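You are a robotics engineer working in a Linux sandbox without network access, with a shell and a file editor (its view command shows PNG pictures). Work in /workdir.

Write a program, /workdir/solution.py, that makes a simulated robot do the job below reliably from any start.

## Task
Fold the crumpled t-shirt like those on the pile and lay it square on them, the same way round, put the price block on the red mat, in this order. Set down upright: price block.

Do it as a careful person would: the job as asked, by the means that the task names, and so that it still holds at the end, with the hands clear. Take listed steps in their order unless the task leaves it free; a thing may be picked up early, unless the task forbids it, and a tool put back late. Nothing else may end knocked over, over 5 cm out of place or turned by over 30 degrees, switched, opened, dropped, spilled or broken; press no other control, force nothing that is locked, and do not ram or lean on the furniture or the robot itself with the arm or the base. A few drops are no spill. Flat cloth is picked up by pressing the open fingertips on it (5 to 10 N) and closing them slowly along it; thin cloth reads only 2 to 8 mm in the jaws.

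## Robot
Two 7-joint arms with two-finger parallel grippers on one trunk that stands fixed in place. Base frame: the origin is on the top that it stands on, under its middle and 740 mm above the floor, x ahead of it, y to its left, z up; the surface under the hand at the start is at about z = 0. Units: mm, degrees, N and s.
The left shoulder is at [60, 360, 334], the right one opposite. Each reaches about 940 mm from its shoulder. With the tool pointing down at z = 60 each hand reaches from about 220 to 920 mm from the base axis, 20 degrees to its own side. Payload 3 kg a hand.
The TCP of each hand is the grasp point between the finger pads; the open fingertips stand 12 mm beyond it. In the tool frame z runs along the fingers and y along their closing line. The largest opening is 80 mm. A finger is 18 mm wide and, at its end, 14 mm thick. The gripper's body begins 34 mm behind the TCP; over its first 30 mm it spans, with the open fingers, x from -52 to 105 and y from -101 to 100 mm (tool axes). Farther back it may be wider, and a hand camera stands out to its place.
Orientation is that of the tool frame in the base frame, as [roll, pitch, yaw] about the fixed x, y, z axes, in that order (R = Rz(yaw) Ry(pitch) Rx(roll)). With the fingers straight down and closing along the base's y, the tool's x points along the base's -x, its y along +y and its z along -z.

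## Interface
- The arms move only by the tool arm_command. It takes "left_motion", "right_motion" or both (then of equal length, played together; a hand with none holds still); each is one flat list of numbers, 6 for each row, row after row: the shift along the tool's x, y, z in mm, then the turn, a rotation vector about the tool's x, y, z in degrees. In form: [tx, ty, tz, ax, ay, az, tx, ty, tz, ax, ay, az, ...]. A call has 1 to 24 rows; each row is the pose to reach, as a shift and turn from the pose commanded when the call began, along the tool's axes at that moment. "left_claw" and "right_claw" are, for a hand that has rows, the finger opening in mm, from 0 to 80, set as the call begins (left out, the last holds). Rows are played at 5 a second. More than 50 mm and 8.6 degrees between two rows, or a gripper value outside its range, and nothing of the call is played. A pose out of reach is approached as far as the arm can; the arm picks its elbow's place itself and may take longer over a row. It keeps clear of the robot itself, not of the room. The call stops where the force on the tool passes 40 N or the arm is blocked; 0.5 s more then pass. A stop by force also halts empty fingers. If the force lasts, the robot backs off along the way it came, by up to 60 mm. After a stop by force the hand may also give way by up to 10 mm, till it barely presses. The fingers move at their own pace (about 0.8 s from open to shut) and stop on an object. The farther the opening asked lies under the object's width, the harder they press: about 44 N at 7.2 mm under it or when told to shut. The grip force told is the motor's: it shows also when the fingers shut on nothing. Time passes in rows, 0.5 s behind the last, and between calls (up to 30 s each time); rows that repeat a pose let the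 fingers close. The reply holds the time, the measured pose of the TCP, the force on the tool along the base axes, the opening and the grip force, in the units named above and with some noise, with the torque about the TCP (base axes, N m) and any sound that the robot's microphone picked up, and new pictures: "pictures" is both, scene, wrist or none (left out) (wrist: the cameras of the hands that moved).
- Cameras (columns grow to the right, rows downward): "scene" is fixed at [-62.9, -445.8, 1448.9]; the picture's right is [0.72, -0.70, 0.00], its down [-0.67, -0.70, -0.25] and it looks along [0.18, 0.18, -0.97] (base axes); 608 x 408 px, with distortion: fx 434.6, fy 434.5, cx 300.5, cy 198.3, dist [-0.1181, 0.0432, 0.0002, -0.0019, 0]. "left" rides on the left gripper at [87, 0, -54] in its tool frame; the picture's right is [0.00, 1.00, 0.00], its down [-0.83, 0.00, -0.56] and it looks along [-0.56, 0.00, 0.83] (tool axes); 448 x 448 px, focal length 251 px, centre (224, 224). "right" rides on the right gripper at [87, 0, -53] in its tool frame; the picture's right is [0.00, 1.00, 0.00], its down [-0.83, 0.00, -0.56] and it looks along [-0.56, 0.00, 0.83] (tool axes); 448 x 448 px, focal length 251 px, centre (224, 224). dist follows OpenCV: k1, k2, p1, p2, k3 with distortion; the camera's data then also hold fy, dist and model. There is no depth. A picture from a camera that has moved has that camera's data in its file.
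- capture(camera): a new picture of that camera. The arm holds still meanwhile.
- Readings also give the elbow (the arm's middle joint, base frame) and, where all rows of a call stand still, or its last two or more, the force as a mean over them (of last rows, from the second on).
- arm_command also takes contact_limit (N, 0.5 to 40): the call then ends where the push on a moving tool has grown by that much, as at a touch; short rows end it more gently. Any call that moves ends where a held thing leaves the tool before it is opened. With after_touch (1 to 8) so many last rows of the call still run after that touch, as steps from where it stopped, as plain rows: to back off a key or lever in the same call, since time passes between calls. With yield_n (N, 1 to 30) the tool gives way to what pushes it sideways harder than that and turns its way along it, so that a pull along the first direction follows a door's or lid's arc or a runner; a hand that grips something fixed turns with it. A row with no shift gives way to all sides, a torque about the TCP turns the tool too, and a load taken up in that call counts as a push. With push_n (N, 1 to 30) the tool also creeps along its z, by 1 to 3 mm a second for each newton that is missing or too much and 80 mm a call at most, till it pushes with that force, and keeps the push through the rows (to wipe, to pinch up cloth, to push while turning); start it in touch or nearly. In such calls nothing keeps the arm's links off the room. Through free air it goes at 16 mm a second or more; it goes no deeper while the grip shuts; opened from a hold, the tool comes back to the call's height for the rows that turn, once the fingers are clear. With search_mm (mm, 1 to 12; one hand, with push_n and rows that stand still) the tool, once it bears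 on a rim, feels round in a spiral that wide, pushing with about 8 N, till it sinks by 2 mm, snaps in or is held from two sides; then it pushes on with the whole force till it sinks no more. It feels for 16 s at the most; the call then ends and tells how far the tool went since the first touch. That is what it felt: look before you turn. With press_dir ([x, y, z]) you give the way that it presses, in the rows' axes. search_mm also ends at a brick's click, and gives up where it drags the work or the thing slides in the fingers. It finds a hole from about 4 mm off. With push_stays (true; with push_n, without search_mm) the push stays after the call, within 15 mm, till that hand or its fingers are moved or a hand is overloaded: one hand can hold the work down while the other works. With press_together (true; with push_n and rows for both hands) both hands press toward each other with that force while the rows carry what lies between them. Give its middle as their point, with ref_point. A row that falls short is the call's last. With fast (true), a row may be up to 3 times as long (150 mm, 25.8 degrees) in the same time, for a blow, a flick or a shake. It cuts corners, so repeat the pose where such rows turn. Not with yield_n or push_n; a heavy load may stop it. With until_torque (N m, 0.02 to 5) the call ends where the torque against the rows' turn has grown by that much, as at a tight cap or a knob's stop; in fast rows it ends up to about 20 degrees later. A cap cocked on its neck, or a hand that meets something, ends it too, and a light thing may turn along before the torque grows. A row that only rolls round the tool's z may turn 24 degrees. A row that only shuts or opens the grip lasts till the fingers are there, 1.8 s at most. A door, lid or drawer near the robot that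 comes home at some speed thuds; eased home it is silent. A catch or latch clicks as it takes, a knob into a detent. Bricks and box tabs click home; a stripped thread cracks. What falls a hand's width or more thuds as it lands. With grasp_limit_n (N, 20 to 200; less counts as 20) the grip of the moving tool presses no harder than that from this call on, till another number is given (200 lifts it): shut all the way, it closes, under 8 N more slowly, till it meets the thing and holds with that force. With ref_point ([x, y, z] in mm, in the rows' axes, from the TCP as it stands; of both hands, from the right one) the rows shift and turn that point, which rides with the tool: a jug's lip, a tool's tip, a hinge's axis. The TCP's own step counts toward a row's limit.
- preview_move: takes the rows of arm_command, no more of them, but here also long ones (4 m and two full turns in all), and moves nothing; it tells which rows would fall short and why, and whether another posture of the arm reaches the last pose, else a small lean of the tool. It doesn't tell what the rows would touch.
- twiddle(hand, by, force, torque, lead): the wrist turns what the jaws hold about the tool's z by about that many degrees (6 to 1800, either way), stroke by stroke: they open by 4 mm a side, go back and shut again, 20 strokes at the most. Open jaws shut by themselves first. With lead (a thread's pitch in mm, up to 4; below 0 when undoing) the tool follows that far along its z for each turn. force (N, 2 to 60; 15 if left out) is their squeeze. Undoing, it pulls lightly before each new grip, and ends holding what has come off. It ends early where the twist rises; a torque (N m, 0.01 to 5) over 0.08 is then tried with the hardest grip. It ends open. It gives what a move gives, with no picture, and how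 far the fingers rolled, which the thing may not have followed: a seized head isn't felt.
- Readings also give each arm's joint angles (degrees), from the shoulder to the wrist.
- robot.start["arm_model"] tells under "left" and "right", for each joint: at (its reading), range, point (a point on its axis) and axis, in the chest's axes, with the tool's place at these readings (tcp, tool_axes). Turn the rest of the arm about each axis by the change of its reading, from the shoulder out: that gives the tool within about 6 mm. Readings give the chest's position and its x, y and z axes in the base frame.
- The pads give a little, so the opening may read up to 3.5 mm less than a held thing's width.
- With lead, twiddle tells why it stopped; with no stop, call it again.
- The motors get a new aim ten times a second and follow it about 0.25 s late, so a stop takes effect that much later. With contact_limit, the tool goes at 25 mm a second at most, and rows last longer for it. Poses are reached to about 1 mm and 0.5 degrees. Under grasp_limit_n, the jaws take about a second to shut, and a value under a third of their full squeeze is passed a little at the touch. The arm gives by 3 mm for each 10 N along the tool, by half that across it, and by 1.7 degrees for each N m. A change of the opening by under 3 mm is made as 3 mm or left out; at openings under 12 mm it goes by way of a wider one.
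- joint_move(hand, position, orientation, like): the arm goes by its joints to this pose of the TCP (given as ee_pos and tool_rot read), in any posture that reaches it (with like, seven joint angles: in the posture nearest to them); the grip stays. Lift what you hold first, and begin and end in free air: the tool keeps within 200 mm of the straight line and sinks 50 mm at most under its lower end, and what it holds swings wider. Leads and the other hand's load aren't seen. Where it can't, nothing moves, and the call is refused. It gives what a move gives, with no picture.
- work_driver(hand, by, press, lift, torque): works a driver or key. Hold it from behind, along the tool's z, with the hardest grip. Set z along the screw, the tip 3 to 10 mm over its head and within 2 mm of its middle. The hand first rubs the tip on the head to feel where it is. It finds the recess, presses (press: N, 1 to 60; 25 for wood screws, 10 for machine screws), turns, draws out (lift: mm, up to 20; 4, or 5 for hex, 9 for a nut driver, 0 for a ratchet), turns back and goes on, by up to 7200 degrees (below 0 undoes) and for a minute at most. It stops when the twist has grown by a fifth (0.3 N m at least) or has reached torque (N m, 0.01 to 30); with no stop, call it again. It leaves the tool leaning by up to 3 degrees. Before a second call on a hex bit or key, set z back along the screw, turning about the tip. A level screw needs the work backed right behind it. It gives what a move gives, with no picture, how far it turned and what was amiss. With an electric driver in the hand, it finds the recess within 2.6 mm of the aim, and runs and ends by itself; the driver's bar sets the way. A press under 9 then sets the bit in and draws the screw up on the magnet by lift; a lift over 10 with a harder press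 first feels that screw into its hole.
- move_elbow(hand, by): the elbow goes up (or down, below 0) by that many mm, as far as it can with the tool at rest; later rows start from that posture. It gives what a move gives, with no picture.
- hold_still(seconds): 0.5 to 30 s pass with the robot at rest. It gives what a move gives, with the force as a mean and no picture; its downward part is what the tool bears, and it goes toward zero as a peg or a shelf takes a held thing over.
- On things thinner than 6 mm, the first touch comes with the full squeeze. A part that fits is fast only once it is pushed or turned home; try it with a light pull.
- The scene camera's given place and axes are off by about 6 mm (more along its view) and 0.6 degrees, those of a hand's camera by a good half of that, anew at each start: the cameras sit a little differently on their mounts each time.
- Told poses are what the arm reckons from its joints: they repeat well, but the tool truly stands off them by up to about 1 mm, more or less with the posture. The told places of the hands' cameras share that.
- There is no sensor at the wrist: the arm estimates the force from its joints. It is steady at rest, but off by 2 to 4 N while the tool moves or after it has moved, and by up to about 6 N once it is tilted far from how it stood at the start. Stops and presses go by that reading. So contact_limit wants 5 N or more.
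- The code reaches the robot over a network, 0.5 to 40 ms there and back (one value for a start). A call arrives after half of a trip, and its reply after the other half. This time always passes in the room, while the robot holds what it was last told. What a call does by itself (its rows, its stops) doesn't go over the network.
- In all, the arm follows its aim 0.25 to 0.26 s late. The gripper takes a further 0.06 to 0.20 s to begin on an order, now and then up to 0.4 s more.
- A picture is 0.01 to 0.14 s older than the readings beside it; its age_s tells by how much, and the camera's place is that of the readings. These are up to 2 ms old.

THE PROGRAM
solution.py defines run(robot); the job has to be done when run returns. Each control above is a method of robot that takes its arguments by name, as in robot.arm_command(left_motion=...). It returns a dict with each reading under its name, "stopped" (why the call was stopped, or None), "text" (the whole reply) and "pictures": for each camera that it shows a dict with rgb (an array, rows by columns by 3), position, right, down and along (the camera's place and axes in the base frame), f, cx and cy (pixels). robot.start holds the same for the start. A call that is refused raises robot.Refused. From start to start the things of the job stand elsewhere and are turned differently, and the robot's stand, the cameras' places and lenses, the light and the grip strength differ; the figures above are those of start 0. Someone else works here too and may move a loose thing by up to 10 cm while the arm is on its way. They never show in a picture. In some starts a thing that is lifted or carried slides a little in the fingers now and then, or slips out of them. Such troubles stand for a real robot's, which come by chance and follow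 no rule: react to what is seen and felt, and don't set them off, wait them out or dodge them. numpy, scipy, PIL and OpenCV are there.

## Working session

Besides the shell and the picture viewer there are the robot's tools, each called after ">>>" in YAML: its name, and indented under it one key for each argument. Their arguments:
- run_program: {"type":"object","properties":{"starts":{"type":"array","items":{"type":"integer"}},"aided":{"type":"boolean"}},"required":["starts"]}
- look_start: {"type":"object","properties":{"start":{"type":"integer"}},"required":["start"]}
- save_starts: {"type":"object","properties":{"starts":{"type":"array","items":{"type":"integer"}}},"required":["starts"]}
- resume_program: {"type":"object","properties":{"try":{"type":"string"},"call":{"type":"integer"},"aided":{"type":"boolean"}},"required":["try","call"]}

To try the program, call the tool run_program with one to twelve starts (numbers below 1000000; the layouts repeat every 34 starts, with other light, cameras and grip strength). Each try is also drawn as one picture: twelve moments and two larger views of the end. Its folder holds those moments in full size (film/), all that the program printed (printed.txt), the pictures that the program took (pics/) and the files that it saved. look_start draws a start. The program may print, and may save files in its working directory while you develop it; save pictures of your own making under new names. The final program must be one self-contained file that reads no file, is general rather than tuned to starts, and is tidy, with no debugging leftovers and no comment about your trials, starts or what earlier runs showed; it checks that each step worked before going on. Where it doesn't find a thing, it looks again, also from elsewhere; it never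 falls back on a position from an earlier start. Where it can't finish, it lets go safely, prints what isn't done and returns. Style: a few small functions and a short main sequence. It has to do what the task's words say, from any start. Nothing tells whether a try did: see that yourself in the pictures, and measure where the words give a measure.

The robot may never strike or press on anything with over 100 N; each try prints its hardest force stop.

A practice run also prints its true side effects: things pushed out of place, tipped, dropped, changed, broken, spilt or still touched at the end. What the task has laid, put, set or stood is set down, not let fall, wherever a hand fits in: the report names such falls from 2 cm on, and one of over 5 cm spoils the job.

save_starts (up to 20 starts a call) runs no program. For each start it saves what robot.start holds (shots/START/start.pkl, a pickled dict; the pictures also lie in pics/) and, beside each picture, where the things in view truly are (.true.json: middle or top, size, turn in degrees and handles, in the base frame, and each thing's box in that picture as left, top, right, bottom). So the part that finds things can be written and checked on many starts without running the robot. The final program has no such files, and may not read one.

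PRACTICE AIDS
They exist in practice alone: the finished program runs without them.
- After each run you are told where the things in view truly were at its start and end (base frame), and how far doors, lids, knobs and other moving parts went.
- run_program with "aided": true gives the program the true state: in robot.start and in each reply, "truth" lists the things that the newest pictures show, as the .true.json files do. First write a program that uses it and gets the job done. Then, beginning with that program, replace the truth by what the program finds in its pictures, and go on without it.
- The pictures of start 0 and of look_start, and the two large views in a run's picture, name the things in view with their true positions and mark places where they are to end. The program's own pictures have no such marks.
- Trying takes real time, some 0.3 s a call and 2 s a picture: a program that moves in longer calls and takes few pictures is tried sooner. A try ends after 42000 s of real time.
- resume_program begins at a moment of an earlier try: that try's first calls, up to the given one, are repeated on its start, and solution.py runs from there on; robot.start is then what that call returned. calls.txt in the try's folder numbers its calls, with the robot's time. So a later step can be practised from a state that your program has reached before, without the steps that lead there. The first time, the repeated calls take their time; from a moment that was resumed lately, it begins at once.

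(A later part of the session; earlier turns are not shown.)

```bash
cd /workdir; cat dev/c_steps.py
```

```text
# ---------------------------------------------------------------- looking round

def nearer(place):
    return 'left' if place[1] > 0 else 'right'


def look(arms, centre, apart=150, z=400):
    """A picture from each hand of the table round `centre`."""
    arms.travel(leaned({h: np.r_[centre + [0, apart * SIDE[h]], z, -90 * SIDE[h], 0, 8 * SIDE[h]] for h in HANDS}))
    return arms.shots()


def overhead(arms, centre, z=290, sides=(-40, 40)):
    """Pictures from side by side, straight above `centre`, by the nearer hand."""
    hand = nearer(centre)
    out = heading(way(heading(centre - SHOULDER[hand])) + way(heading(centre - POLE)))
    pictures = []
    for side in sides:
        xy = Frame(centre, out).at(34, side)
        arms.travel(leaned({hand: np.r_[xy, z, wrist_turn(hand, xy, out), -16 * way(out)]}))
        pictures += arms.shots([hand])
    return pictures


def survey(arms, attempt=0):
    """A coarse plan of all the table. Each further attempt sees it from other places."""
    ahead = (0, 70, -70)[attempt % 3]
    arms.travel({hand: rest(hand) + [ahead, 0, 0, 0, 0, 0] for hand in HANDS})
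    return Plan(arms.shots() + look(arms, np.array([330 + ahead, 0]), 230, 450), (300, 0), (400, 920), cell=4, z=20)


class Folded(Frame):
    """A folded shirt: a frame at its middle that faces its collar, its length, width and the height of its top."""

    def __init__(self, plan, mask, top):
        frame, *size = box(plan.xy[mask])
        marks = plan.xy[mask & plan.printed()]
        if len(marks) * plan.cell ** 2 < 500:
            raise Failed('no print shows on the folded shirt')
        quarter = round(wrap(heading(frame.origin - marks.mean(axis=0)) - frame.angle) / 90)
        super().__init__(frame.origin, wrap(frame.angle + 90 * quarter))
        self.length, self.width = self.size = np.roll(size, quarter)
        self.top, self.plan, self.points, self.rim = top, plan, plan.xy[mask], self.origin + RIM * self.size @ self.axes

    def gap(self, points):
        """How far the points are from the shirt; below zero within it."""
        beyond = abs(self.of(points)) - self.size / 2
        return norm(np.maximum(beyond, 0), axis=-1) + np.minimum(beyond.max(axis=-1), 0)


def measure_folded(arms, centre, beside=None):
    """Measure the folded shirt near `centre`, from right above it. `beside` is a pile that is no part of it."""
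    def found(plan):
        return plan.nearest(plan.cloth() & (beside.gap(plan.xy) > 10 if beside else True), centre, 15000)

    for _ in range(3):
        pictures = overhead(arms, centre, 330)
        plan = Plan(pictures, centre, 230, z=40)
        top = np.median(plan.heights(110)[found(plan)])
        plan = Plan(pictures, centre, 230, z=top - 8)
        shirt = Folded(plan, found(plan), top)
        if norm(shirt.origin - centre) < 45:
            break
        centre = shirt.origin
    log('folded', show(shirt))
    return shirt


def measure_packet(arms, site):
    """Measure the folded shirt, which has to lie whole on the table."""
    packet = measure_folded(arms, site.shirt, site.pile)
    site.shirt = packet.origin
    if abs(packet.size - site.pile.size).max() > 60:
        raise Failed('the shirt has not kept its shape')
    return packet


class Site:
    """The pile, the middle of the heap, the table's front edge, the floor to open the shirt out on and the bench to fold it at."""

    def __init__(self, arms):
        for attempt in range(3):
            plan = survey(arms, attempt)
            blobs = plan.blobs(plan.cloth(), 15000)
            if len(blobs) > 1:
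                break
        else:
            raise Failed('the pile and the shirt are not both in sight')
        blobs.sort(key=lambda blob: -(blob & plan.printed()).sum() * (blob.sum() / np.prod(box(plan.xy[blob])[1:])) ** 4)
        self.front = front_edge(plan.pictures[2:])
        ROOM['behind'] = min(ROOM['behind'], self.front - TABLE[0] + 15)
        self.heap = plan.xy[max(blobs[1:], key=np.sum)].mean(axis=0)
        self.pile = measure_folded(arms, plan.xy[blobs[0]].mean(axis=0))
        self.blocks = [plan.xy[blob].mean(axis=0) for blob in self.sighted(plan, WOOD, BLOCK)[:1]]
        self.floor, self.bench = choose_places(self.pile, self.front)
        self.draped = False     # whether the flat shirt lies partly over the pile
        self.shirt = None       # the shirt's middle, once it is folded
        log('site', self.front, self.heap.round(), show(self.bench), np.round(self.blocks).tolist(), {h: m.round(1).tolist() for h, m in arms.mounts.items()})

    def clash(self, frames, size, clear_of_pile=False):
        """How far cloth of this size, at these frames, would run into something or off the table."""
        rims = np.array([frame.origin + RIM * size @ frame.axes for frame in frames])
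        gaps = [norm(rims - centre, axis=2) - radius for centre, radius in FEET + [(place, 40) for place in self.blocks]]
        gaps += [self.pile.gap(rims) - 10] * clear_of_pile
        over_edge = max(rims[..., 0].max() - min(self.front + 20, AHEAD - 15), self.front - TABLE[0] - rims[..., 0].min(),
                        abs(rims[..., 1]).max() - TABLE[1])
        return max(0, 12 - np.min(gaps)) + max(0, over_edge)

    def sighted(self, plan, colour, size):
        """The patches on the table that may be a thing of this colour and size, those nearest to the pile first."""
        gap, area = self.pile.gap(plan.xy), size[0] * size[1]
        blobs = plan.blobs(plan.colour(*colour) & (gap > 12) & (plan.xy[..., 0] < self.front + 10), area / 4)
        return sorted((blob for blob in blobs if blob.sum() * plan.cell ** 2 < 4 * area), key=lambda blob: gap[blob].mean())


def outline(arms, site):
    """The points of the table that the shirt covers."""
    middle = site.bench.at(200)
    plan = Plan(look(arms, middle), middle, 380)
    on_bench = (abs(site.bench.of(plan.xy) - [FLAT[0] / 2, 0]) < FLAT / 2).all(axis=2)
    return plan.xy[plan.nearest(plan.cloth() & ((site.pile.gap(plan.xy) > 25) | on_bench & site.draped), middle, 15000)]


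# ---------------------------------------------------------------- handling cloth

def point(xy, z, closing, tilt=0):
    return np.r_[xy, z, closing, tilt]


def pressing(pose, width):
    """The pose at the height where the fingertips, `width` apart, press on cloth that lies on the table."""
    corners = rotation(pose).apply(list(product((-9, 9), (-width / 2, width / 2), [TIP])))
    return np.r_[pose[:2], 1.8 - corners[:, 2].min(), pose[3:]]


def pinch(arms, station, width, inward=np.zeros(2), thick=CLOTH):
    """Press the open fingertips on the cloth and close them toward `inward`. A hand that has caught less than `thick` bites deeper."""
    hands = list(station)
    for more in (0, 7, 14):
        low = {hand: pressing(pose, width + more) + np.r_[inward * more / 2, 0, 0, 0, 0] for hand, pose in station.items()}
        arms.move([raised(low, by) for by in (50, 38, 27, 16, 6, 4, 3, 2, 1, 0)], 30, claw=width + more)
        excess = {hand: np.clip(arms.reading[hand + '_contact_force'][2] - 4, -4, 8) for hand in low}
        arms.play([{hand: pose + [0, 0, excess[hand] / 4, 0, 0, 0] for hand, pose in arms.poses(low).items()}])
        low = arms.poses(low)
        for eased_by in (0, 3, 6):
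            shut = {hand: pose + np.r_[inward * (width + more) / 2, eased_by, 0, 0, 0] for hand, pose in low.items()}
            if arms.play(divided([arms.poses(low), shut], 12) + [shut] * 2, claw=0):
                break
        station = {hand: pose for hand, pose in station.items() if arms.opening(hand) < thick}
        if more == 14 or not station:
            break
        log('REBITE', list(station))
        arms.play([raised(arms.poses(station), by) for by in (4, 4, 4, 25)], claw=30)
    check_hold(arms, hands)


def check_hold(arms, hands):
    if not all(map(arms.holds, hands)):
        raise Failed('it is not in the jaws')


def release(arms, slack, wipe=()):
    """Loosen the shut jaws by `slack`, draw them along the stations `wipe` so that the cloth slides out, and back them out."""
    way_out = [arms.poses(arms.shut()), *wipe]
    clear = {hand: backed(pose, 40) for hand, pose in way_out[-1].items()}
    arms.play(way_out[:1] * 3 + divided(way_out + [clear], 15), claw=[slack + 2 * arms.opening(hand) for hand in way_out[0]])
    arms.play([clear] * 2 + divided([clear, over(clear, 70)], 35), claw=80)


def lead(arms, ways, inward, width, left_over=0, thick=CLOTH):
    """Pinch the cloth at the start of one of the ways and take it along, but for the last `left_over` stations. Returns those."""
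    stations = arms.start_on(ways)
    reached = len(stations) - left_over
    pinch(arms, stations[0], width, way(inward), thick)
    log('leans', [round(p[4:] @ way(inward - 90)) for p in stations[-1].values()] if left_over else '')
    arms.move(stations[1:reached], 32)
    check_hold(arms, stations[0])
    return stations[reached:]


def press_along(arms, ways):
    """Press the open fingertips on the cloth and slide it along the table."""
    stations = arms.start_on(ways)
    arms.move([raised(stations[0], by) for by in (40, 28, 17, 8, 0)], 30, claw=80)
    arms.play(stations[:1] * 9, push_n=10)
    low = arms.poses(stations[0])
    arms.move([{h: np.r_[pose[:2], low[h][2], pose[3:]] for h, pose in station.items()} for station in stations[1:]], 25, push_n=10)
    arms.move([raised(arms.poses(low), 30), over(arms.poses(low), 80)], 30)


def turn_over(start, end, inward, heights):
    """A track that takes an edge from `start` over to `end`, by way of six heights."""
    return [point(start + (end - start) * part, z, inward) for part, z in zip((0.07, 0.25, 0.5, 0.75, 0.93, 1), heights)]


def until(done, step, arms, site, points, *more):
    """Do a step on the shirt, look at it, and do the step again while its outline is not as it should be."""
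    for _ in range(4):
        try:
            step(arms, site, points, *more)
        except Failed as failure:
            log('FAILED', step.__name__, failure)
            arms.let_go()
        points = outline(arms, site)
        if done(site, points, *more):
            return points
        log('NOT DONE', step.__name__)
    raise Failed('the step "%s" does not come out right' % step.__name__.replace('_', ' '))


# ---------------------------------------------------------------- spreading the shirt

def choose_places(pile, front):
    """The floor to open the shirt out on, and the bench to fold it at: a frame that stands at the hem's middle and faces the collar."""
    side = np.sign(pile.origin[1])
    if abs(pile.origin[1]) < 350:
        return Frame((front - 95, side * ((side * pile.rim[:, 1]).min() - 190)), 0), Frame((90, -25 * side), 0)
    if front < 610:
        return Frame((min(345, front - 90), 0), 0), Frame((np.clip(front - 402, 58, 90), 0), 0)
    return Frame((345, 0), 180), Frame((min(front - 85, 595), -108), 180)


def heap_lobes(arms, place):
    """The points that the heap covers and the tips of what sticks out of it, the large and flat ones first."""
    for _ in range(3):
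        plan = Plan(overhead(arms, place), place, 230, z=10)
        heap = plan.nearest(plan.cloth(), place, 12000)
        place, last = plan.xy[heap].mean(axis=0), place
        if norm(place - last) < 45:
            break
    heights = plan.heights()
    lobes = sorted(plan.lobes(heap), key=lambda lobe: -lobe[0].sum() / (max(np.median(heights[lobe[0]]), 15) + 10))
    log('lobes', place.round(), [(tip.round().tolist(), int(part.sum() * 4), float(np.median(heights[part]))) for part, tip in lobes])
    return plan.xy[heap], lobes


def bring_heap(arms, site):
    """Slide the heap to the floor, its collar to the back of that frame. Returns the ways from its middle to the left and right cuff."""
    points, lobes = heap_lobes(arms, site.heap)
    if len(lobes) < 3:
        raise Failed('the collar and the cuffs do not all show')
    heap = points.mean(axis=0)
    collar, *cuffs = [tip for _, tip in sorted(lobes[:3], key=lambda lobe: -lobe[0].sum())]
    now = Frame(np.mean(cuffs, axis=0), heading(cuffs[0] - cuffs[1]) - 90)
    now = Frame(now.origin, now.angle + 180 * (now.of(collar)[0] > 0))
    goal = Frame(site.floor.origin, now.angle + wrap(site.floor.angle - now.angle))
    track = [point(heap, 30, now.angle), point(heap, 36, now.angle), point(goal.at(*now.of(heap)), 36, goal.angle)]
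    stations = arms.start_on(ways_along([track], site.pile))
    arms.move([raised(stations[0], by) for by in (40, 25, 12, 0)], 30, claw=80)
    arms.jaws(stations[0], 0)
    check_hold(arms, stations[0])
    arms.move(stations[1:])
    release(arms, 80)
    site.heap = goal.at(*now.of(heap))
    return [goal.at(0, side * norm(cuffs[0] - cuffs[1]) / 2) - site.heap for side in (1, -1)]


def outermost(points, direction):
    """A place on the cloth near its farthest reach in this direction."""
    return points[np.argsort(-points @ direction)[:70]].mean(axis=0)


def open_out(arms, site, points, cuffs):
    """Hang the shirt by its cuffs, pull it wide and lay it down hem first."""
    floor = site.floor
    if np.ptp(floor.of(points)[:, 1]) < 330:
        points, lobes = heap_lobes(arms, points.mean(axis=0))
        middle = points.mean(axis=0)
        left, right = (min([tip for _, tip in lobes if norm(tip - middle - cuff) < 60] or [outermost(points, cuff)],
                           key=lambda tip: norm(tip - middle - cuff)) for cuff in cuffs)
        log('cuffs', (left - middle - cuffs[0]).round(), (right - middle - cuffs[1]).round())
    else:
        left, right = (outermost(points, side * floor.axes[1]) for side in (1, -1))
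    if norm(left - right) < 140:
        raise Failed('the cuffs do not both show')
    angle = floor.angle + wrap(heading(left - right) - 90 - floor.angle)
    hang = [(-80, 420, 200), (-125, 330, 235), (-110, 305, 235), (-70, 265, 235), (-5, 187, 235), (60, 110, 225), (65, 60, 190)]
    tracks = [[point(cuff + 4 * side * way(angle + 90), z, angle) for z in (20, 150)]
              + [point(np.minimum(floor.at(s, side * t), (site.front - 60, np.inf)), z, floor.angle) for s, z, t in hang]
              for cuff, side in ((left, 1), (right, -1))]
    stations = arms.start_on(ways_along(tracks, site.pile))

    def wider(station, by):
        return {hand: pose + [0, by * SIDE[hand], 0, 0, 0, 0] for hand, pose in station.items()}

    pinch(arms, stations[0], 60)
    arms.move(stations[1:4])
    arms.play([wider(stations[3], by) for by in range(3, 19, 3)], contact_limit=5)
    check_hold(arms, HANDS)
    gained = arms.pose('left')[1] - stations[3]['left'][1]
    arms.move([wider(station, gained - 6) for station in stations[3:]])
    release(arms, 54)


def hem_of(site, points, depth):
    """A frame in the middle of the hem of the shirt on the bench, even where that hangs over the table's edge, and the width."""
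    hem, width, _ = hem_frame(points, site.bench.angle, depth)
    hidden = max(FLAT[0] - hem.of(points)[:, 0].max(), 0) * (hem.origin[0] > site.front - 10)
< truncated lines 301-416 >
...inary_opening(plan.cloth()) & (site.pile.gap(plan.xy) > 25)])
    with suppress(Failed):
        s = np.mean([edge(st, 1, t, -1, 25) for t in (-55, 55)])
        left, right = (edge(st, 0, s + 25, side) for side in (1, -1))
        log('drift', round(s), round((left + right) / 2), 'w', round(left - right))
        if abs(left - right - site.pile.width) < 40:
            return np.clip([s, (left + right) / 2], -60, 60) @ hem.axes
    return np.zeros(2)


def fold_half(arms, site, points):
    """Fold the collar end over, so that the shoulders come to lie on the hem. A hem too near the robot is first drawn away from it."""
    hem = hem_frame(points, site.bench.angle, 300)[0]
    draw = max(0, min(215, site.front - 195) - hem.origin[0])
    st, inward, tracks = hem.of(points), hem.angle + 180, []
    left, right = (edge(st, 0, st[:, 0].max() - 56, side) for side in (1, -1))
    for half in max((left - right) / 2 - 15, 72) * np.array([1, -1]):
        t = (left + right) / 2 + half
        top = edge(st, 1, t, 1)
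        flap = max(38, hem.at(top, t)[0] + 26 - site.front)
        grip, start, end = hem.at(top - flap, t), hem.at(top - flap + draw, t), hem.at(flap - 23 + draw, 1.04 * half)
        log('strip', show(hem), st[:, 0].max().round(), round(top), round(flap), round(t), 'w', round(left - right))
        lifted = [point(grip, 24, inward)] + [point(xy, 40, inward) for xy in (grip, start) if draw]
        tracks.append([point(grip - 25 * way(inward), 21, inward, 3), *lifted, *turn_over(start, end, inward, (92, 135, 133, 103, 68, 34)),
                       point(end + (2 * flap - 44) * way(inward), 42, inward, 22)])
    last = lead(arms, ways_along(tracks, site.pile, steady=12), inward, 50, left_over=3)
    drift = np.r_[hem_drift(arms, site, Frame(hem.at(draw), hem.angle)), 0]
    arms.move([shifted(station, drift) for station in last[:2]], 35)
    release(arms, 12, [shifted(last[2], drift)])


def is_halved(site, points):
    return box(points)[1] < 1.3 * site.pile.length


def tuck_in(arms, site):
    """Push back a sleeve that peeps out at a side of the folded shirt."""
    packet = measure_packet(arms, site)
    st = packet.of(packet.points)
    for side in (1, -1):
        reaches = {s: edge(st, 0, s, side, 4) for s in range(-60, 49, 6)}
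        s, flank = max(reaches, key=lambda s: side * reaches[s]), np.median(list(reaches.values()))
        log('peep', side, s, round(side * (reaches[s] - flank)))
        if side * (reaches[s] - flank) > 8:
            track = [point(packet.at(s, t + side * by), 28, packet.angle) for t, by in ((reaches[s], 22), (flank, -12), (flank, 20))]
            stations = arms.start_on(ways_along([track], site.pile, len(track), most=35))
            low = [raised({hand: pressing(pose, 10) for hand, pose in station.items()}, 8) for station in stations]
            arms.move([raised(low[0], 35), raised(low[0], 12), *low, raised(low[-1], 60)], 15, claw=10)
            arms.jaws(low[0], 80)


def fold_shirt(arms, site, points):
    """Fold both sides of the flat shirt in and then fold it in half."""
    points = fold_sides(arms, site, points)
    if hem_of(site, points, 220)[0].at(STRIP)[0] > site.front + 10:
        points = draw_back(arms, site, points)
    site.shirt = until(is_halved, fold_half, arms, site, points).mean(axis=0)
    try:
        tuck_in(arms, site)
    except Failed:
        arms.let_go()


# ---------------------------------------------------------------- stacking

def sliding(site, packet, stage):
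    """How much the folded shirt runs into on its clearest way along the table to `stage`, and its frames on that way."""
    options = []
    for aside in product((0, -130, 130), repeat=2):
        frames = route(packet, stage, (packet.origin + stage.origin) / 2 + aside)
        options.append((site.clash(frames[1:], packet.size, True) + 0.01 * norm(aside), frames))
    return min(options, key=first)


def staging(site, packet, far_side=False):
    """Where to lay the folded shirt, turned like the pile, for one straight pull onto it; and how ill that goes.

    The pull is best by a corner of the fold, and fair by a side. The open collar end must not lead.
    """
    pile, size, options = site.pile, packet.size, []
    for pull in np.arange(-177.5, 180, 5):
        stage = Frame(pile.at(*-way(pull) * ((size / abs(way(pull))).min() + 105)), pile.angle)
        faults = site.clash(route(stage, pile)[:-1], size) + (0 if far_side else sliding(site, packet, stage)[0])
        cost = 3 * faults + np.interp(pull, PULLS, HARM)
        options.append((cost + cramp([pile.at(*rim_grip(packet, pull, 10))], 185), stage))
    log('stage', far_side, *[(round(c), show(f)) for c, f in [min(options, key=first)]])
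    return min(options, key=first)


def crossing(site, packet):
    """How to tow the folded shirt over the pile to its far side: the frames at both ends, the bend between them and the leading side."""
    pile, size, options = site.pile, packet.size, []
    xs = range(270, 380, 15), range(220, 420, 20), (-60, 0, 60, 120)
    for *ahead, before, beyond, pull in product(*xs, (350, 420), (270, 320), (139, -152)):
        start, bend, end = np.c_[ahead, pile.origin[1] + np.sign(pile.origin[1]) * np.array([-before, -90, beyond])]
        start, end = Frame(start, heading(bend - start) - pull), Frame(end, heading(end - bend) - pull)
        turns = abs(wrap(start.angle - packet.angle)) + 2 * abs(wrap(end.angle - pile.angle)) + abs(wrap(end.angle - start.angle))
        faults = site.clash(route(start, end, bend, 14), size) + site.clash([start, end], size, True)
        options.append((3 * faults + 0.2 * turns, start, end, bend, pull))
    log('cross', *[(round(c), show(a), show(b), d.round(), p) for c, a, b, d, p in [min(options, key=first)]])
    return min(options, key=first)[1:]


def slide(arms, site, packet, stage):
    """Press the open fingertips on the leading part of the folded shirt and slide it along the table."""
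    frames = sliding(site, packet, stage)[1]
    ahead = np.clip(packet.of(stage.origin) / 4, -45, 45)
    ways = [ways_along([[point(f.at(*ahead * share), max(packet.top + 4, 30), f.angle + closing) for f in frames]], site.pile, len(frames))
            for closing, share in ((0, (0.5, 1.2)), (90, (1, 0.5)))]
    press_along(arms, ways[0] + ways[1])


def slide_to(arms, site, packet, stage):
    """Slide the folded shirt until it lies at `stage`, and return it as it then lies."""
    for _ in range(3):
        if abs(wrap(packet.angle - stage.angle)) < 7 and norm(packet.origin - stage.origin) < 25:
            break
        site.shirt = stage.origin
        slide(arms, site, packet, stage)
        packet = measure_packet(arms, site)
    return packet


def rim_grip(packet, pull, inside):
    """The place so far inside the folded shirt's rim by which a pull in this direction does not turn it."""
    drag = np.interp(pull, PULLS, DRAG) * way(pull + 90)
    return drag + way(pull) * ((packet.size / 2 - inside - drag * np.sign(way(pull))) / abs(way(pull))).min()


def held_high(station):
    """The station raised so far that the body of the leaning gripper does not press on the cloth."""
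    pose, = station.values()
    return raised(station, max(0, -8 - rotation(pose).apply(BODY)[:, 2].min()))


def tow(arms, site, packet, goal, pull, bend=None):
    """Pinch the folded shirt's rim on the side `pull`, lift that and tow the shirt to `goal`, over the pile or onto it."""
    pile, by_side, out = site.pile, abs(pull) < 123, way(pull)
    bite = np.interp(abs(pull), (93, 102), (54, 44)) if by_side else 32     # deeper at a side, to catch all the layers
    grip = rim_grip(packet, pull, bite)
    width = min(norm(rim_grip(packet, pull, 0) - grip) + 18, max(66, bite + 22))

    def at(frame, z, beyond=0, tilt=0):
        return point(frame.at(*grip + beyond * out), z, frame.angle + pull + 180, tilt)

    log('draw', round(wrap(pull)), grip.round(), round(width))
    track, top = [at(packet, 22, width / 2, 6), at(packet, 40), at(packet, pile.top + 70, 25)], pile.top
    _, *frames, goal = route(packet, goal, bend, round(norm(goal.origin - packet.origin) / 85) + 1)
    for frame in frames:
        if pile.gap(frame.at(*grip)) > 30 and norm(frame.origin - goal.origin) < norm(pile.origin - goal.origin):
            top = 0
        track.append(at(frame, top + 78))
    goal = Frame(goal.at(*out * (9 if by_side else 0)), goal.angle)
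    wipe = max(10, 28 - cramp([goal.at(*grip + 28 * out)], 140))
    track += [at(goal, top + 62, -29), at(goal, top + 52, -6), at(goal, top + 35, 8), at(goal, top + 37, wipe)]
    ways = [(effort, stations[:1] + list(map(held_high, stations[1:]))) for effort, stations in ways_along([track], pile, steady=12)]
    release(arms, 18, lead(arms, ways, track[0][3], width, left_over=1, thick=5.5 if by_side else 3))
    site.shirt = goal.origin


def landing(pile, packet, pull):
    """Where to aim on the pile: a little off an arm's foot that is near, and against the shirt's drift."""
    shift = min(product(range(-12, 13, 2), repeat=2),
                key=lambda shift: cramp(pile.at(*shift) + RIM * packet.size @ pile.axes, 106) + 0.5 * norm(shift))
    log('landing', np.array(shift))
    return Frame(pile.at(*shift + 3 * (pull < 0) * way(pull + 90)), pile.angle)


def stack(arms, site):
    """Line the folded shirt up beside the pile and tow it up onto it, from the far side if the near one has no room."""
    pile, packet = site.pile, measure_packet(arms, site)
    (cost, stage), (far_cost, far_stage) = (staging(site, packet, far_side) for far_side in (False, True))
    if cost > far_cost + 65 and abs(pile.origin[1]) > max(350, abs(packet.origin[1])):
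        stage = far_stage
        start, end, bend, pull = crossing(site, packet)
        tow(arms, site, slide_to(arms, site, packet, start), end, pull, bend)
        packet = measure_packet(arms, site)
    packet = slide_to(arms, site, packet, stage)
    pull = wrap(heading(pile.origin - packet.origin) - pile.angle)
    tow(arms, site, packet, landing(pile, packet, pull), pull)


def lies_square(arms, site):
    """Whether the shirt, which is what stands higher than the pile did, lies square on it."""
    pile = site.pile
    whole = measure_folded(arms, pile.origin)
    if whole.top < pile.top + 10:
        raise Failed('the shirt is not on the pile')
    shirt = whole.plan.nearest(whole.plan.cloth() & (whole.plan.heights(110) > whole.top - 17), pile.origin, 15000)
    low, high = np.percentile(pile.of(whole.plan.xy[shirt]), [1, 99], axis=0)
    log('square', low.round(), high.round())
    return bool(abs(low + high).max() / 2 < 22 and (whole.size - pile.size).max() < 35)


# ---------------------------------------------------------------- the block

def find(arms, site, colour, size, place=None):
    """A frame along the thing of this colour and size, seen from right above. It is first looked for at `place`."""
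    for attempt in range(4):
        places = [place]
        if place is None or attempt:
            plan = survey(arms, attempt)
            places = [plan.xy[blob].mean(axis=0) for blob in site.sighted(plan, colour, size)[:2]]
        for place in places:
            for _ in range(3):
                plan = Plan(overhead(arms, place, 240, sides=[0]), place, 170, cell=1, z=size[2])
                found = [box(plan.xy[blob]) for blob in site.sighted(plan, colour, size)]
                log('  find', size, place.round(), [(show(f), round(a), round(b)) for f, a, b in found])
                if not found:
                    break
                frame, length, width = min(found, key=lambda one: norm(np.subtract(one[1:], size[:2])))
                if norm(frame.origin - place) < 25 and abs(np.subtract((length, width), size[:2])).max() < 14:
                    return frame
                place = frame.origin
    raise Failed('the %s is not in sight' % ('block' if size == BLOCK else 'mat'))


def body_gap(poses, pile):
    """How far the gripper's body stays from the pile with the folded shirt on it."""
    places = poses[:, None, :3] + BODY @ rotation(poses).as_matrix().transpose(0, 2, 1)
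    return np.hypot(np.maximum(pile.gap(places[..., :2]), 0), np.maximum(places[..., 2] - pile.top - 25, 0)).min()


def block_ways(site, block, mat):
    """Ways to take the block and set it on the mat, the easiest first. The hand leans alike all along, so it stays upright."""
    hand, options = nearer(mat.origin), []
    for quarter, lean, turn, shift in product(range(4), (0, 12, 22, 30, 38, 46), range(0, 360, 15), (-14, 0, 14)):
        take, put = (np.r_[xy, z, wrist_turn(hand, xy, yaw)] for xy, z, yaw in (
            (block.origin, 21, block.angle + 90 * quarter), (mat.at(shift), 21 + MAT[2], mat.angle + turn)))
        carry = np.vstack([take, np.linspace(take, put, 7) + [0, 0, 34, 0], put])
        poses = np.c_[carry, -lean * way(carry[:, 3]).T]
        cost = (3 * strain({hand: poses}) + 5 * max(0, 22 - body_gap(poses, site.pile)) + 0.015 * lean ** 2
                + 25 * (quarter % 2) + 0.4 * abs(shift) + 0.08 * abs(put[3] - take[3]) + 40 * abs(way(turn + 90 * quarter)[1]))
        options.append((cost, poses))
    return [(cost, [{hand: pose} for pose in (backed(poses[0], 80), *poses, backed(poses[-1], 60))])
            for cost, poses in sorted(options, key=first)[:12:3]]


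def move_block(arms, site):
    """Take the block, carry it clear of the mat's edge, set it down on the mat and see that it stands there."""
    mat, block = find(arms, site, RED, MAT), find(arms, site, WOOD, BLOCK, *site.blocks)
    hover, take, *carry, put, away = arms.start_on(block_ways(site, block, mat))
    hand, = take
    arms.move([hover], claw=80)
    plan = Plan(arms.shots([hand]), block.origin, 70, cell=1, z=BLOCK[2] * 0.7)
    seen = plan.xy[plan.nearest(plan.colour(*WOOD), block.origin, 900)].mean(axis=0)
    log('hover', block.of(seen).round())
    if norm(seen - block.origin) > 16:
        raise Failed('the block has been moved')
    arms.move([take], 20, contact_limit=15)
    arms.jaws([hand], 0, grasp_limit_n=30)
    if arms.opening(hand) < BLOCK[1] - 8:
        raise Failed('the block is not in the jaws')
    arms.move(carry, 25)
    arms.play(divided([carry[-1], put], 4) + [put], contact_limit=20)
    check_hold(arms, [hand])
    arms.jaws([hand], 80)
    arms.move([away, over(put, 130)], 30)
    offset = mat.of(find(arms, site, WOOD, BLOCK, mat.origin).origin)
    log('on mat', offset.round())
    if abs(offset[0]) > 26 or abs(offset[1]) > 18:
        raise Failed('the block does not stand on the mat')


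def retried(arms, step, *args, tries=4):
    """Do a step; where it fails, let go and begin it anew."""
    for left in reversed(range(tries)):
        try:
            return step(arms, *args)
        except Failed as failure:
            log('FAILED', step.__name__, failure)
            if not left:
                raise
            arms.let_go()
```

```bash
cd /workdir; cat dev/main.py; cat dev/final.py; cat dev/h_log.py; cat tmp/end.py
```

```text
def run(robot):
    robot = Spy(robot)
    arms = Arms(robot)
    to_do = ['fold the shirt', 'lay it square on the pile', 'put the price block on the red mat']
    try:
        arms.draw_in()
        site = Site(arms)
        fold_shirt(arms, site, spread_shirt(arms, site))
        del to_do[0]
        site.pile = measure_folded(arms, site.pile.origin)
        retried(arms, stack, site)
        square = lies_square(arms, site)
        to_do = to_do[square:]
        retried(arms, move_block, site, tries=8)
        print('Done.' if square else 'Not done: the shirt lies on the pile, but not quite square.')
    except (Failed, robot.Refused) as failure:
        print('Stopped, because %s. Not done: %s.' % (failure, '; '.join(to_do)))
        with suppress(Failed, robot.Refused):
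            arms.let_go()
    with suppress(Failed, robot.Refused):
        arms.travel({})
# builds the clean file
import re, sys
src=''.join(open('/workdir/dev/%s.py'%f).read() for f in ('a_geo','b_see','c_steps'))+'\n\n'+open('/workdir/dev/main.py').read().lstrip('\n')
src=''.join(l for l in src.splitlines(True) if not re.match(r'\s*(log\(|robot = Spy)',l))
src=re.sub(r'\n{4,}','\n\n\n',src).rstrip('\n')+'\n'
assert not re.search(r'\b(log|show|why|Spy)\(',src.replace('np.log(',''))
open(sys.argv[1] if len(sys.argv)>1 else '/workdir/solution.py','w').write(src); compile(src,'s','exec'); print(len(src.splitlines()),'lines')


# ---------------------------------------------------------------- harness
import time, pickle, json
LOG = open('log.txt', 'w')
def log(*a): print(*a, file=LOG, flush=True)
MOUNTS = {h: [0, 0, 0] for h in HANDS}
class Spy:
    def __init__(s, robot):
        s.r = robot; s.start = robot.start; s.Refused = robot.Refused; s.t0 = time.time(); s.n = 0; s.truth = {}
        s.note(robot.start); globals()['VARIANT'] = [int(b) for b in format(int(robot.start['pictures']['left']['rgb'].sum()) % 4, '02b')] if robot.start.get('pictures') and 'left' in robot.start['pictures'] else [0, 0]
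        if 'left_ee_pos' not in s.start: s.start = s.hold_still(seconds=0.5)
        if s.start['time_s'] > 1:
            s.start = dict(s.start, pictures={h: h for h in HANDS}); globals()['mount_error'] = lambda h: np.array(MOUNTS[h], float)
    def note(s, rep):
        for t in rep.get('truth') or []:
            k = t['name'] + (str(int(t['centre'][2] > 20)) if 'folded' in t['name'] else '') if 'centre' in t else t['name']
            tag = {'folded yellow t-shirt1': 'truepile', 'price block': 'trueblock'}.get(k)
            if tag and (k not in s.truth or norm(np.subtract(t['centre'], s.truth[k]['centre'])) > 2): log(tag, (*t['centre'][:2], wrap(t['yaw'] + 90)))
            s.truth[k] = t
    def __getattr__(s, name):
        def call(**kw):
            try: rep = getattr(s.r, name)(**kw)
            except s.Refused as e: s.n += 1; log(s.n, name, 'REFUSED', kw.get('hand'), np.round(kw.get('position', 0)), np.round(kw.get('like', 0)), str(e)[:60]); raise
            s.n += 1; s.note(rep)
            if name == 'preview_move':
                if 'short' in rep['text']: log(s.n, 'preview', rep['text'][:200].replace('\n', ' | '))
            elif name == 'capture':
                t = [t for t in rep.get('truth') or [] if t['name'] == 'yellow t-shirt']
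                log(s.n, 'shot', kw['camera'], [(np.array(k['own_corners']).astype(int).tolist(), k['neck'], k['lies_open'], k['top_z']) for k in t])
            else:
                rows = max([len(v) // 6 for k, v in kw.items() if 'motion' in k] + [0])
                log(s.n, name[:3], rows, ','.join(k for k in kw if 'motion' not in k and 'claw' not in k) if name != 'joint_move' else kw['hand'][0], 't=%.1f' % rep['time_s'], 'real=%.0f' % (time.time() - s.t0), (rep.get('stopped') or '').replace('stopped in', 'STOP').replace('the force on the tool', 'force')[:75],
                    *['%s(%d %d %d) F%d o%s j%d,%d,%d,%d' % (h[0], *np.round(rep[h + '_ee_pos']), round(rep[h + '_contact_force'][2]), rep[h + '_opening'], *rep[h + '_joint angles'][1:5]) for h in HANDS])
                extra = [l for l in rep['text'].split('\n') if not l.startswith(('left_', 'right_', 'chest', 'time_s', 'stopped', 'left joints', 'right joints', 'stops so far'))]
                if extra and name != 'move_elbow': log('    ', str(extra)[:300])
            return rep
        return call
def true_sleeves(t):
    z = lambda p: complex(p[0], p[1])
    a, b = z(t['own_corners'][2]), z(t['own_corners'][3]); A, B = complex(137, -206), complex(145, -22)
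    return [np.array([w.real, w.imag]) for w in (a + (w - A) * (b - a) / (B - A) for w in (complex(120, -8), complex(128, -212)))]
def show(f): return '%s %.1f' % (f.origin.round(), f.angle) + (' %.0fx%.0f top %.0f' % (f.length, f.width, f.top) if hasattr(f, 'top') else '')

def why(stations, pile):
    rows = divided([over(stations[0])] + stations + [over(stations[-1])], 30)
    best = None
    F = faults({h: np.array([r[h] for r in rows]) for h in rows[0]}, pile); i = norm(F, axis=1).argmax()
    B = 'h- h+ cam h0 h1 h2 el f1 f2 f3 wr'.split()
    N = [h[0] + ':' + n for h in rows[0] for n in ['j%d' % k for k in range(1, 8)] + [a + '.' + b for a in 'table ahead behind pole Lfoot Rfoot pile'.split() for b in B]] + ['arms.' + b for b in B]
    return '' if norm(F[i]) < 25 else 'row %d/%d %s %s' % (i, len(rows), [(N[k], int(F[i, k])) for k in np.argsort(-F[i])[:3]], [np.round(p).astype(int).tolist() for p in rows[i].values()])
# end.py RUN.. : without a log: the packet before its last pull and the stack, collar down, with the pile as it was before
exec(open('tmp/t1.py').read().split("if __name__")[0]); exec(open('dev/c_steps.py').read()); log=lambda *a:None
S=312
def upright(P,f,z,half=165,size=S):
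    pl=Plan(P,f.origin,half*1.42,cell=1.0,z=z); im=np.clip(pl.rgb*255,0,255).astype(np.uint8)[::-1,::-1,::-1].copy()
    q=np.array([px(pl,p) for p in [f.at(-half,-half),f.at(-half,half),f.at(half,-half)]],np.float32)
    return cv2.warpAffine(im,cv2.getAffineTransform(q,np.float32([(0,0),(size,0),(0,size)])),(size,size))
def meas(P,c,beside=None):
    fo=lambda pl: pl.nearest(pl.cloth()&(beside.gap(pl.xy)>10 if beside else True),c,15000)
    pl=Plan(P,c,230,z=40); top=np.median(pl.heights(110)[fo(pl)]); pl=Plan(P,c,230,z=top-8); return Folded(pl,fo(pl),top)
def aim(P):
    c=np.mean([p['position'][:2]+p['along'][:2]*(p['position'][2]-40)/-p['along'][2] for p in P],0); d=np.mean([p['along'][:2] for p in P],0); return c-40*d/norm(d)
ims=[]
for d in [d for r in sys.argv[1:] for d in sorted(glob.glob(f'runs/{r}*'))]:
    fs=sorted(f for f in glob.glob(d+'/pics/*.png') if '/000_' not in f); Z=[json.load(open(f[:-4]+'.json'))['position'][2] for f in fs]
    pairs=[]; i=0
    while i<len(fs)-1:
        if fs[i][-9:]==fs[i+1][-9:] and 385<Z[i]<425 and 385<Z[i+1]<425: pairs.append([load(f) for f in fs[i:i+2]]); i+=1
        i+=1
    mo={h:mount_error(load(d+'/pics/000_%s.png'%h)) for h in HANDS}
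    try:
        pile=meas(pairs[0],aim(pairs[0]))
        for P in pairs[1:-1]:
            if norm(aim(P)-pile.origin)<110: pile=meas(P,pile.origin)
        pk=meas(pairs[-2],aim(pairs[-2]),pile); whole=meas(pairs[-1],pile.origin)
    except Exception as e: print(d,'--',repr(e)); continue
    im=upright(pairs[-2],pk,pk.top-8); cv2.putText(im,'%s L%d %dx%d'%(d[5:].replace('_start',' '),int(d.split('start')[1])%34,pk.length,pk.width),(4,14),0,.45,(255,255,255),1); ims.append(im)
    im=upright(pairs[-1],pile,whole.top-8); k=S/330
    for e,c in ((0,(0,0,255)),(25,(255,0,0))): cv2.rectangle(im,(int(S/2-(94.5+e)*k),int(S/2-(114.5+e)*k)),(int(S/2+(94.5+e)*k),int(S/2+(114.5+e)*k)),c,1)
    sh=whole.plan.nearest(whole.plan.cloth()&(whole.plan.heights(110)>whole.top-17),pile.origin,15000); lo,hi=np.percentile(pile.of(whole.plan.xy[sh]),[.3,99.7],axis=0)
    off=np.r_[lo+[114.5,94.5],hi-[114.5,94.5]].round().astype(int)
    cv2.putText(im,'edges %s top %d'%(off.tolist(),whole.top),(4,14),0,.45,(255,255,255),1); ims.append(im); print(d[5:],'whole %dx%d'%(whole.length,whole.width),'edges',off,open(d+'/printed.txt').read().strip()[:60])
sheet(ims,1900)
```

```bash
cd /workdir; sed -n 296,420p dev/c_steps.py
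```

```text
def hem_of(site, points, depth):
    """A frame in the middle of the hem of the shirt on the bench, even where that hangs over the table's edge, and the width."""
    hem, width, _ = hem_frame(points, site.bench.angle, depth)
    hidden = max(FLAT[0] - hem.of(points)[:, 0].max(), 0) * (hem.origin[0] > site.front - 10)
    return Frame(hem.at(-hidden), hem.angle), width


def hem_shows(site, points, *_):
    _, width, fill = hem_frame(points, site.bench.angle, 80)
    log('hem', round(width), round(fill, 3))
    return width > 1.5 * site.pile.width and fill > 0.85


def overlap(site, hem):
    """How far, across it, the flat shirt with its hem at this frame reaches over the pile."""
    return FLAT[1] / 2 - abs(hem.of(site.pile.rim)[:, 1]).min()


def lay_flat(arms, site, points):
    """Hang the shirt by its hem and lay it down collar first, its hem at the bench's origin."""
    bench, (hem, width, _) = site.bench, hem_frame(points, site.bench.angle, 80)
    lay = [(460, 430), (435, 402), (330, 330), (210, 210), (150, 150), (90, 90), (45, 48), (25, 27)]
    tracks = []
    for t in (width / 2 - 18, 18 - width / 2):
        grip = edge(hem.of(points), 1, t, -1) + 27
        if site.pile.gap(hem.at(grip, t)) < 15:
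            raise Failed('the hem lies on the pile')
        step_up = np.interp(site.pile.gap(bench.at(60, t)), (30, 70), (site.pile.top + 9, 0))
        tracks.append([point(hem.at(grip + s, t), z, hem.angle) for s, z in ((-20, 20), (10, 120), (60, 250), (160, 460))]
                      + [point(np.minimum(bench.at(s, t), (AHEAD - 100, np.inf)), z + step_up * (s < 250), bench.angle) for s, z in lay])
    stations = arms.start_on(ways_along(tracks, site.pile))
    pinch(arms, stations[0], 40, way(hem.angle))
    arms.move(stations[1:5])
    arms.move(stations[4:])
    check_hold(arms, HANDS)
    release(arms, 30)
    site.draped = overlap(site, bench) > 0


def lies_flat(site, points):
    hem, width, fill = hem_frame(points, site.bench.angle, 170)
    log('flat', show(hem), round(width), round(fill, 3), hem.of(points)[:, 0].max().round())
    laid_out = hem.of(points)[:, 0].max() > (310 if points[:, 0].max() > site.front else 0.93 * FLAT[0])
    return width > 1.6 * site.pile.width and fill > (0.91 if site.draped else 0.95) and laid_out


def spread_shirt(arms, site):
    """Get from the heap to the shirt lying flat, face down, on the bench. Returns its outline."""
    cuffs = retried(arms, bring_heap, site)
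    points = until(hem_shows, open_out, arms, site, np.array([site.heap]), cuffs)
    return until(lies_flat, lay_flat, arms, site, points)


# ---------------------------------------------------------------- folding

def flap_grips(site, points, hem, side, line):
    """Where the hem and the sleeve on one side still reach out beyond the line t = `line`, as (s, t) of the edge."""
    st = hem.of(points[points[:, 0] < site.front])
    sleeve = max(range(260, max(int(st[:, 0].max()) - 30, 262), 6), key=lambda s: side * edge(st, 0, s, side, 14) - 0.6 * abs(s - 325))
    bottom = min(range(42, 100, 4), key=lambda s: max(0, 104 - hem.at(s)[0]) + max(0, hem.at(s, line + 75 * side)[0] + 30 - site.front)
                 + max(0, 205 - min(norm(hem.at(s, line + 70 * side) - foot) for foot in SHOULDER.values())))
    return [(s, edge(st, 0, s, side)) for s in (bottom, sleeve) if side * (edge(st, 0, s, side) - line) > 32]


def fold_side(arms, site, points, hem, side, line):
    """Fold one side of the shirt in, about the line t = `line` of the hem's frame."""
    inward, tracks = hem.angle - 90 * side, []
    for s, t in flap_grips(site, points, hem, side, line):
        grip = t - 24 * side
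        flap = abs(grip - line)
        laid = flap - 12 if s < FLAT[0] / 2 else min(flap - 38, 80 if hem.at(FLAT[0])[0] > site.front else 100)
        start, end = hem.at(s, grip), hem.at(s, line - side * max(laid, 12))
        log('  grip', s, round(grip), round(line), round(laid))
        heights = np.linspace(20, 28, 6) + min(flap, 130) * np.array([0.38, 0.65, 0.75, 0.65, 0.38, 0])
        tracks.append([point(hem.at(s, grip + 18 * side), 21, inward)] + turn_over(start, end, inward, heights))
    lead(arms, ways_along(tracks, site.pile), inward, 36)
    release(arms, 24)


def side_is_in(*args):
    return not flap_grips(*args)


def slide_shirt(arms, site, hem, goal, side=0):
    """Slide the shirt by both hands, pressed on one side of it or on its middle, till its hem is at `goal`. Returns its outline."""
    frames = route(hem, goal, count=4)
    spots = np.percentile([s for s in range(60, 375, 5) if 190 < hem.at(s)[0] < min(site.front - 35, AHEAD - 125)], [0, 100])
    log('aside', show(goal), spots)
    closings = [0] if site.draped else [0, 90]
    press_along(arms, [way for closing in closings for way in ways_along(
        [[point(f.at(s, (25 if closing else 50) * side), 22, f.angle + closing) for f in frames] for s in spots], site.pile, len(frames))])
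    site.bench, site.draped = goal, False
    return outline(arms, site)


def fold_sides(arms, site, points):
    """Fold one side in, slide the shirt by it, which draws the other sleeve out straight, and fold that side in."""
    hem, half = hem_of(site, points, 170)[0], site.pile.width / 2 - 7
    side = -np.sign(hem.of(site.pile.origin)[1]) if site.draped else -1
    until(side_is_in, fold_side, arms, site, points, hem, side, side * half)
    aside = Frame(hem.at(15 * site.draped, side * np.clip(overlap(site, hem) + 35, 120, 165)), hem.angle)
    points = slide_shirt(arms, site, hem, aside, side)
    hem, width = hem_of(site, points, 170)
    return until(side_is_in, fold_side, arms, site, points, hem, -side, side * (width / 2 - 7 - 2 * half))


def draw_back(arms, site, points):
    """Slide the strip back between the pole and an arm's foot, till its collar end is on the table; fold in what stands out there."""
    points = slide_shirt(arms, site, hem_of(site, points, 220)[0], Frame((max(site.front + 3 - STRIP, 8), GAP), 0))
    hem, half = hem_of(site, points, 170)[0], site.pile.width / 2 - 7
    for side in (1, -1):
        if not side_is_in(site, points, hem, side, side * half):
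            points = until(side_is_in, fold_side, arms, site, points, hem, side, side * half)
    return points


def hem_drift(arms, site, hem):
    """How far the strip's hem, as the hands above it see it, has come to lie off this frame."""
    plan = Plan(arms.shots(), hem.origin, 170, z=12)
    st = hem.of(plan.xy[ndimage.binary_opening(plan.cloth()) & (site.pile.gap(plan.xy) > 25)])
    with suppress(Failed):
        s = np.mean([edge(st, 1, t, -1, 25) for t in (-55, 55)])
        left, right = (edge(st, 0, s + 25, side) for side in (1, -1))
        log('drift', round(s), round((left + right) / 2), 'w', round(left - right))
```

```bash
cd /workdir; python3 tmp/end.py 072; cat tmp/seq.py | head -40; cat tmp/lg.sh
```

```text
072_start376 whole 227x206 edges [ 7 -2  1 15] Done.
072_start378 whole 227x196 edges [10 -5 -8 -2] Done.
072_start380 whole 239x205 edges [ 12 -19   5  -6] Done.
072_start382 whole 223x201 edges [ 6 -1 -9  5] Done.
072_start385 whole 216x187 edges [ 9  1 -9 -1] Done.
072_start388 whole 219x204 edges [ 14 -12 -10  -4] Done.
072_start389 whole 224x213 edges [ 8 -7 -5 11] Done.
072_start391 whole 229x199 edges [ 6 -1 -1  6] Done.
072_start395 whole 225x214 edges [  3 -23  -5   0] Done.
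072_start399 whole 223x202 edges [ 10 -15  -9  -4] Done.
072_start401 whole 233x221 edges [  7 -11  -4  18] Not done: the shirt lies on the pile, but not quite square.
072_start405 whole 222x200 edges [10 -4 -6  4] Done.
# seq.py RUN.. : every look at the packet from the half fold on, collar down
exec(open('tmp/t1.py').read().split("if __name__")[0])
import re
rows=[]; S=200
def upright(P,v,z,half=140,size=S):
    f=Frame(v[:2],v[2]); g=np.linspace(-half,half,size); xy=f.origin+np.stack(np.meshgrid(g,g,indexing='ij'),-1)@f.axes
    pl=Plan(P,np.array(v[:2]),200,cell=1.0,z=z); im=show(pl); q=np.array([px(pl,p) for p in [f.at(-half,-half),f.at(-half,half),f.at(half,-half)]],np.float32)
    return cv2.warpAffine(im,cv2.getAffineTransform(q,np.float32([(0,0),(size,0),(0,size)])),(size,size))
if __name__=='__main__':
  ims=[]
  for d in [d for r in sys.argv[1:] for d in sorted(glob.glob(f'runs/{r}*'))]:
    L=open(d+'/log.txt').read().split('\n'); fs=sorted(f for f in glob.glob(d+'/pics/*.png') if '/000_' not in f); k=len(fs)-sum(bool(re.match(r'\d+ shot',l)) for l in L); on=k>0; n=0; tag=''; last=None
    for l in L:
        if re.match(r'\d+ shot',l): k+=1
        if l.startswith('strip'): on=True
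        if l.startswith('draw'): tag='tow'+l.split()[1]
        m=re.match(r'folded \[ *(-?\d+)\. +(-?\d+)\.\] (-?[\d.]+) (\d+)x(\d+) top (\d+)',l)
        if m and on:
            v=list(map(float,m.groups()))
            if 30<v[5]<42 and not tag or last and norm(np.subtract(v[:2],last[:2]))<3: continue
            last=v; im=upright([load(f) for f in fs[k-2:k]],v,v[5]-8)
            cv2.putText(im,'%s %dx%d %s'%(d.split('start')[1] if n==0 else '',v[3],v[4],tag),(2,12),0,.45,(255,255,255),1); ims.append(im); n+=1; tag=''
  sheet(ims,2000)
#!/bin/sh
# lg.sh run start... : the short log, up to the second failure
r=$1; shift
for s in "$@"; do echo "== $s"; grep -E -v '^[0-9]+ (shot|joi [0-9] [lr] t=[0-9.]+ real=[0-9]+  l|arm [0-9]+ [a-z_,]* ?t=[0-9.]+ real=[0-9]+  l)|force changed|^front|  find|^hover|^  ways|^lobes' /workdir/runs/${r}_start$s/log.txt | sed -E 's/  */ /g;s/ real=[0-9]*//;s/\{.left.*//;s/ hand would fall short://;s/ hand out of reach, approached as far as the arm can:/ SHORT/g;s/ \(1 is at the shoulder\)//g;s/the arm would meet/meets/g;s/another posture.*//;s/it found no way there; nothing moved/noway/' | awk -v n=${N:-1} '{print} /^NOT DONE/{k++; if(k>=n) exit}' | cut -c1-${W:-170}; done
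```

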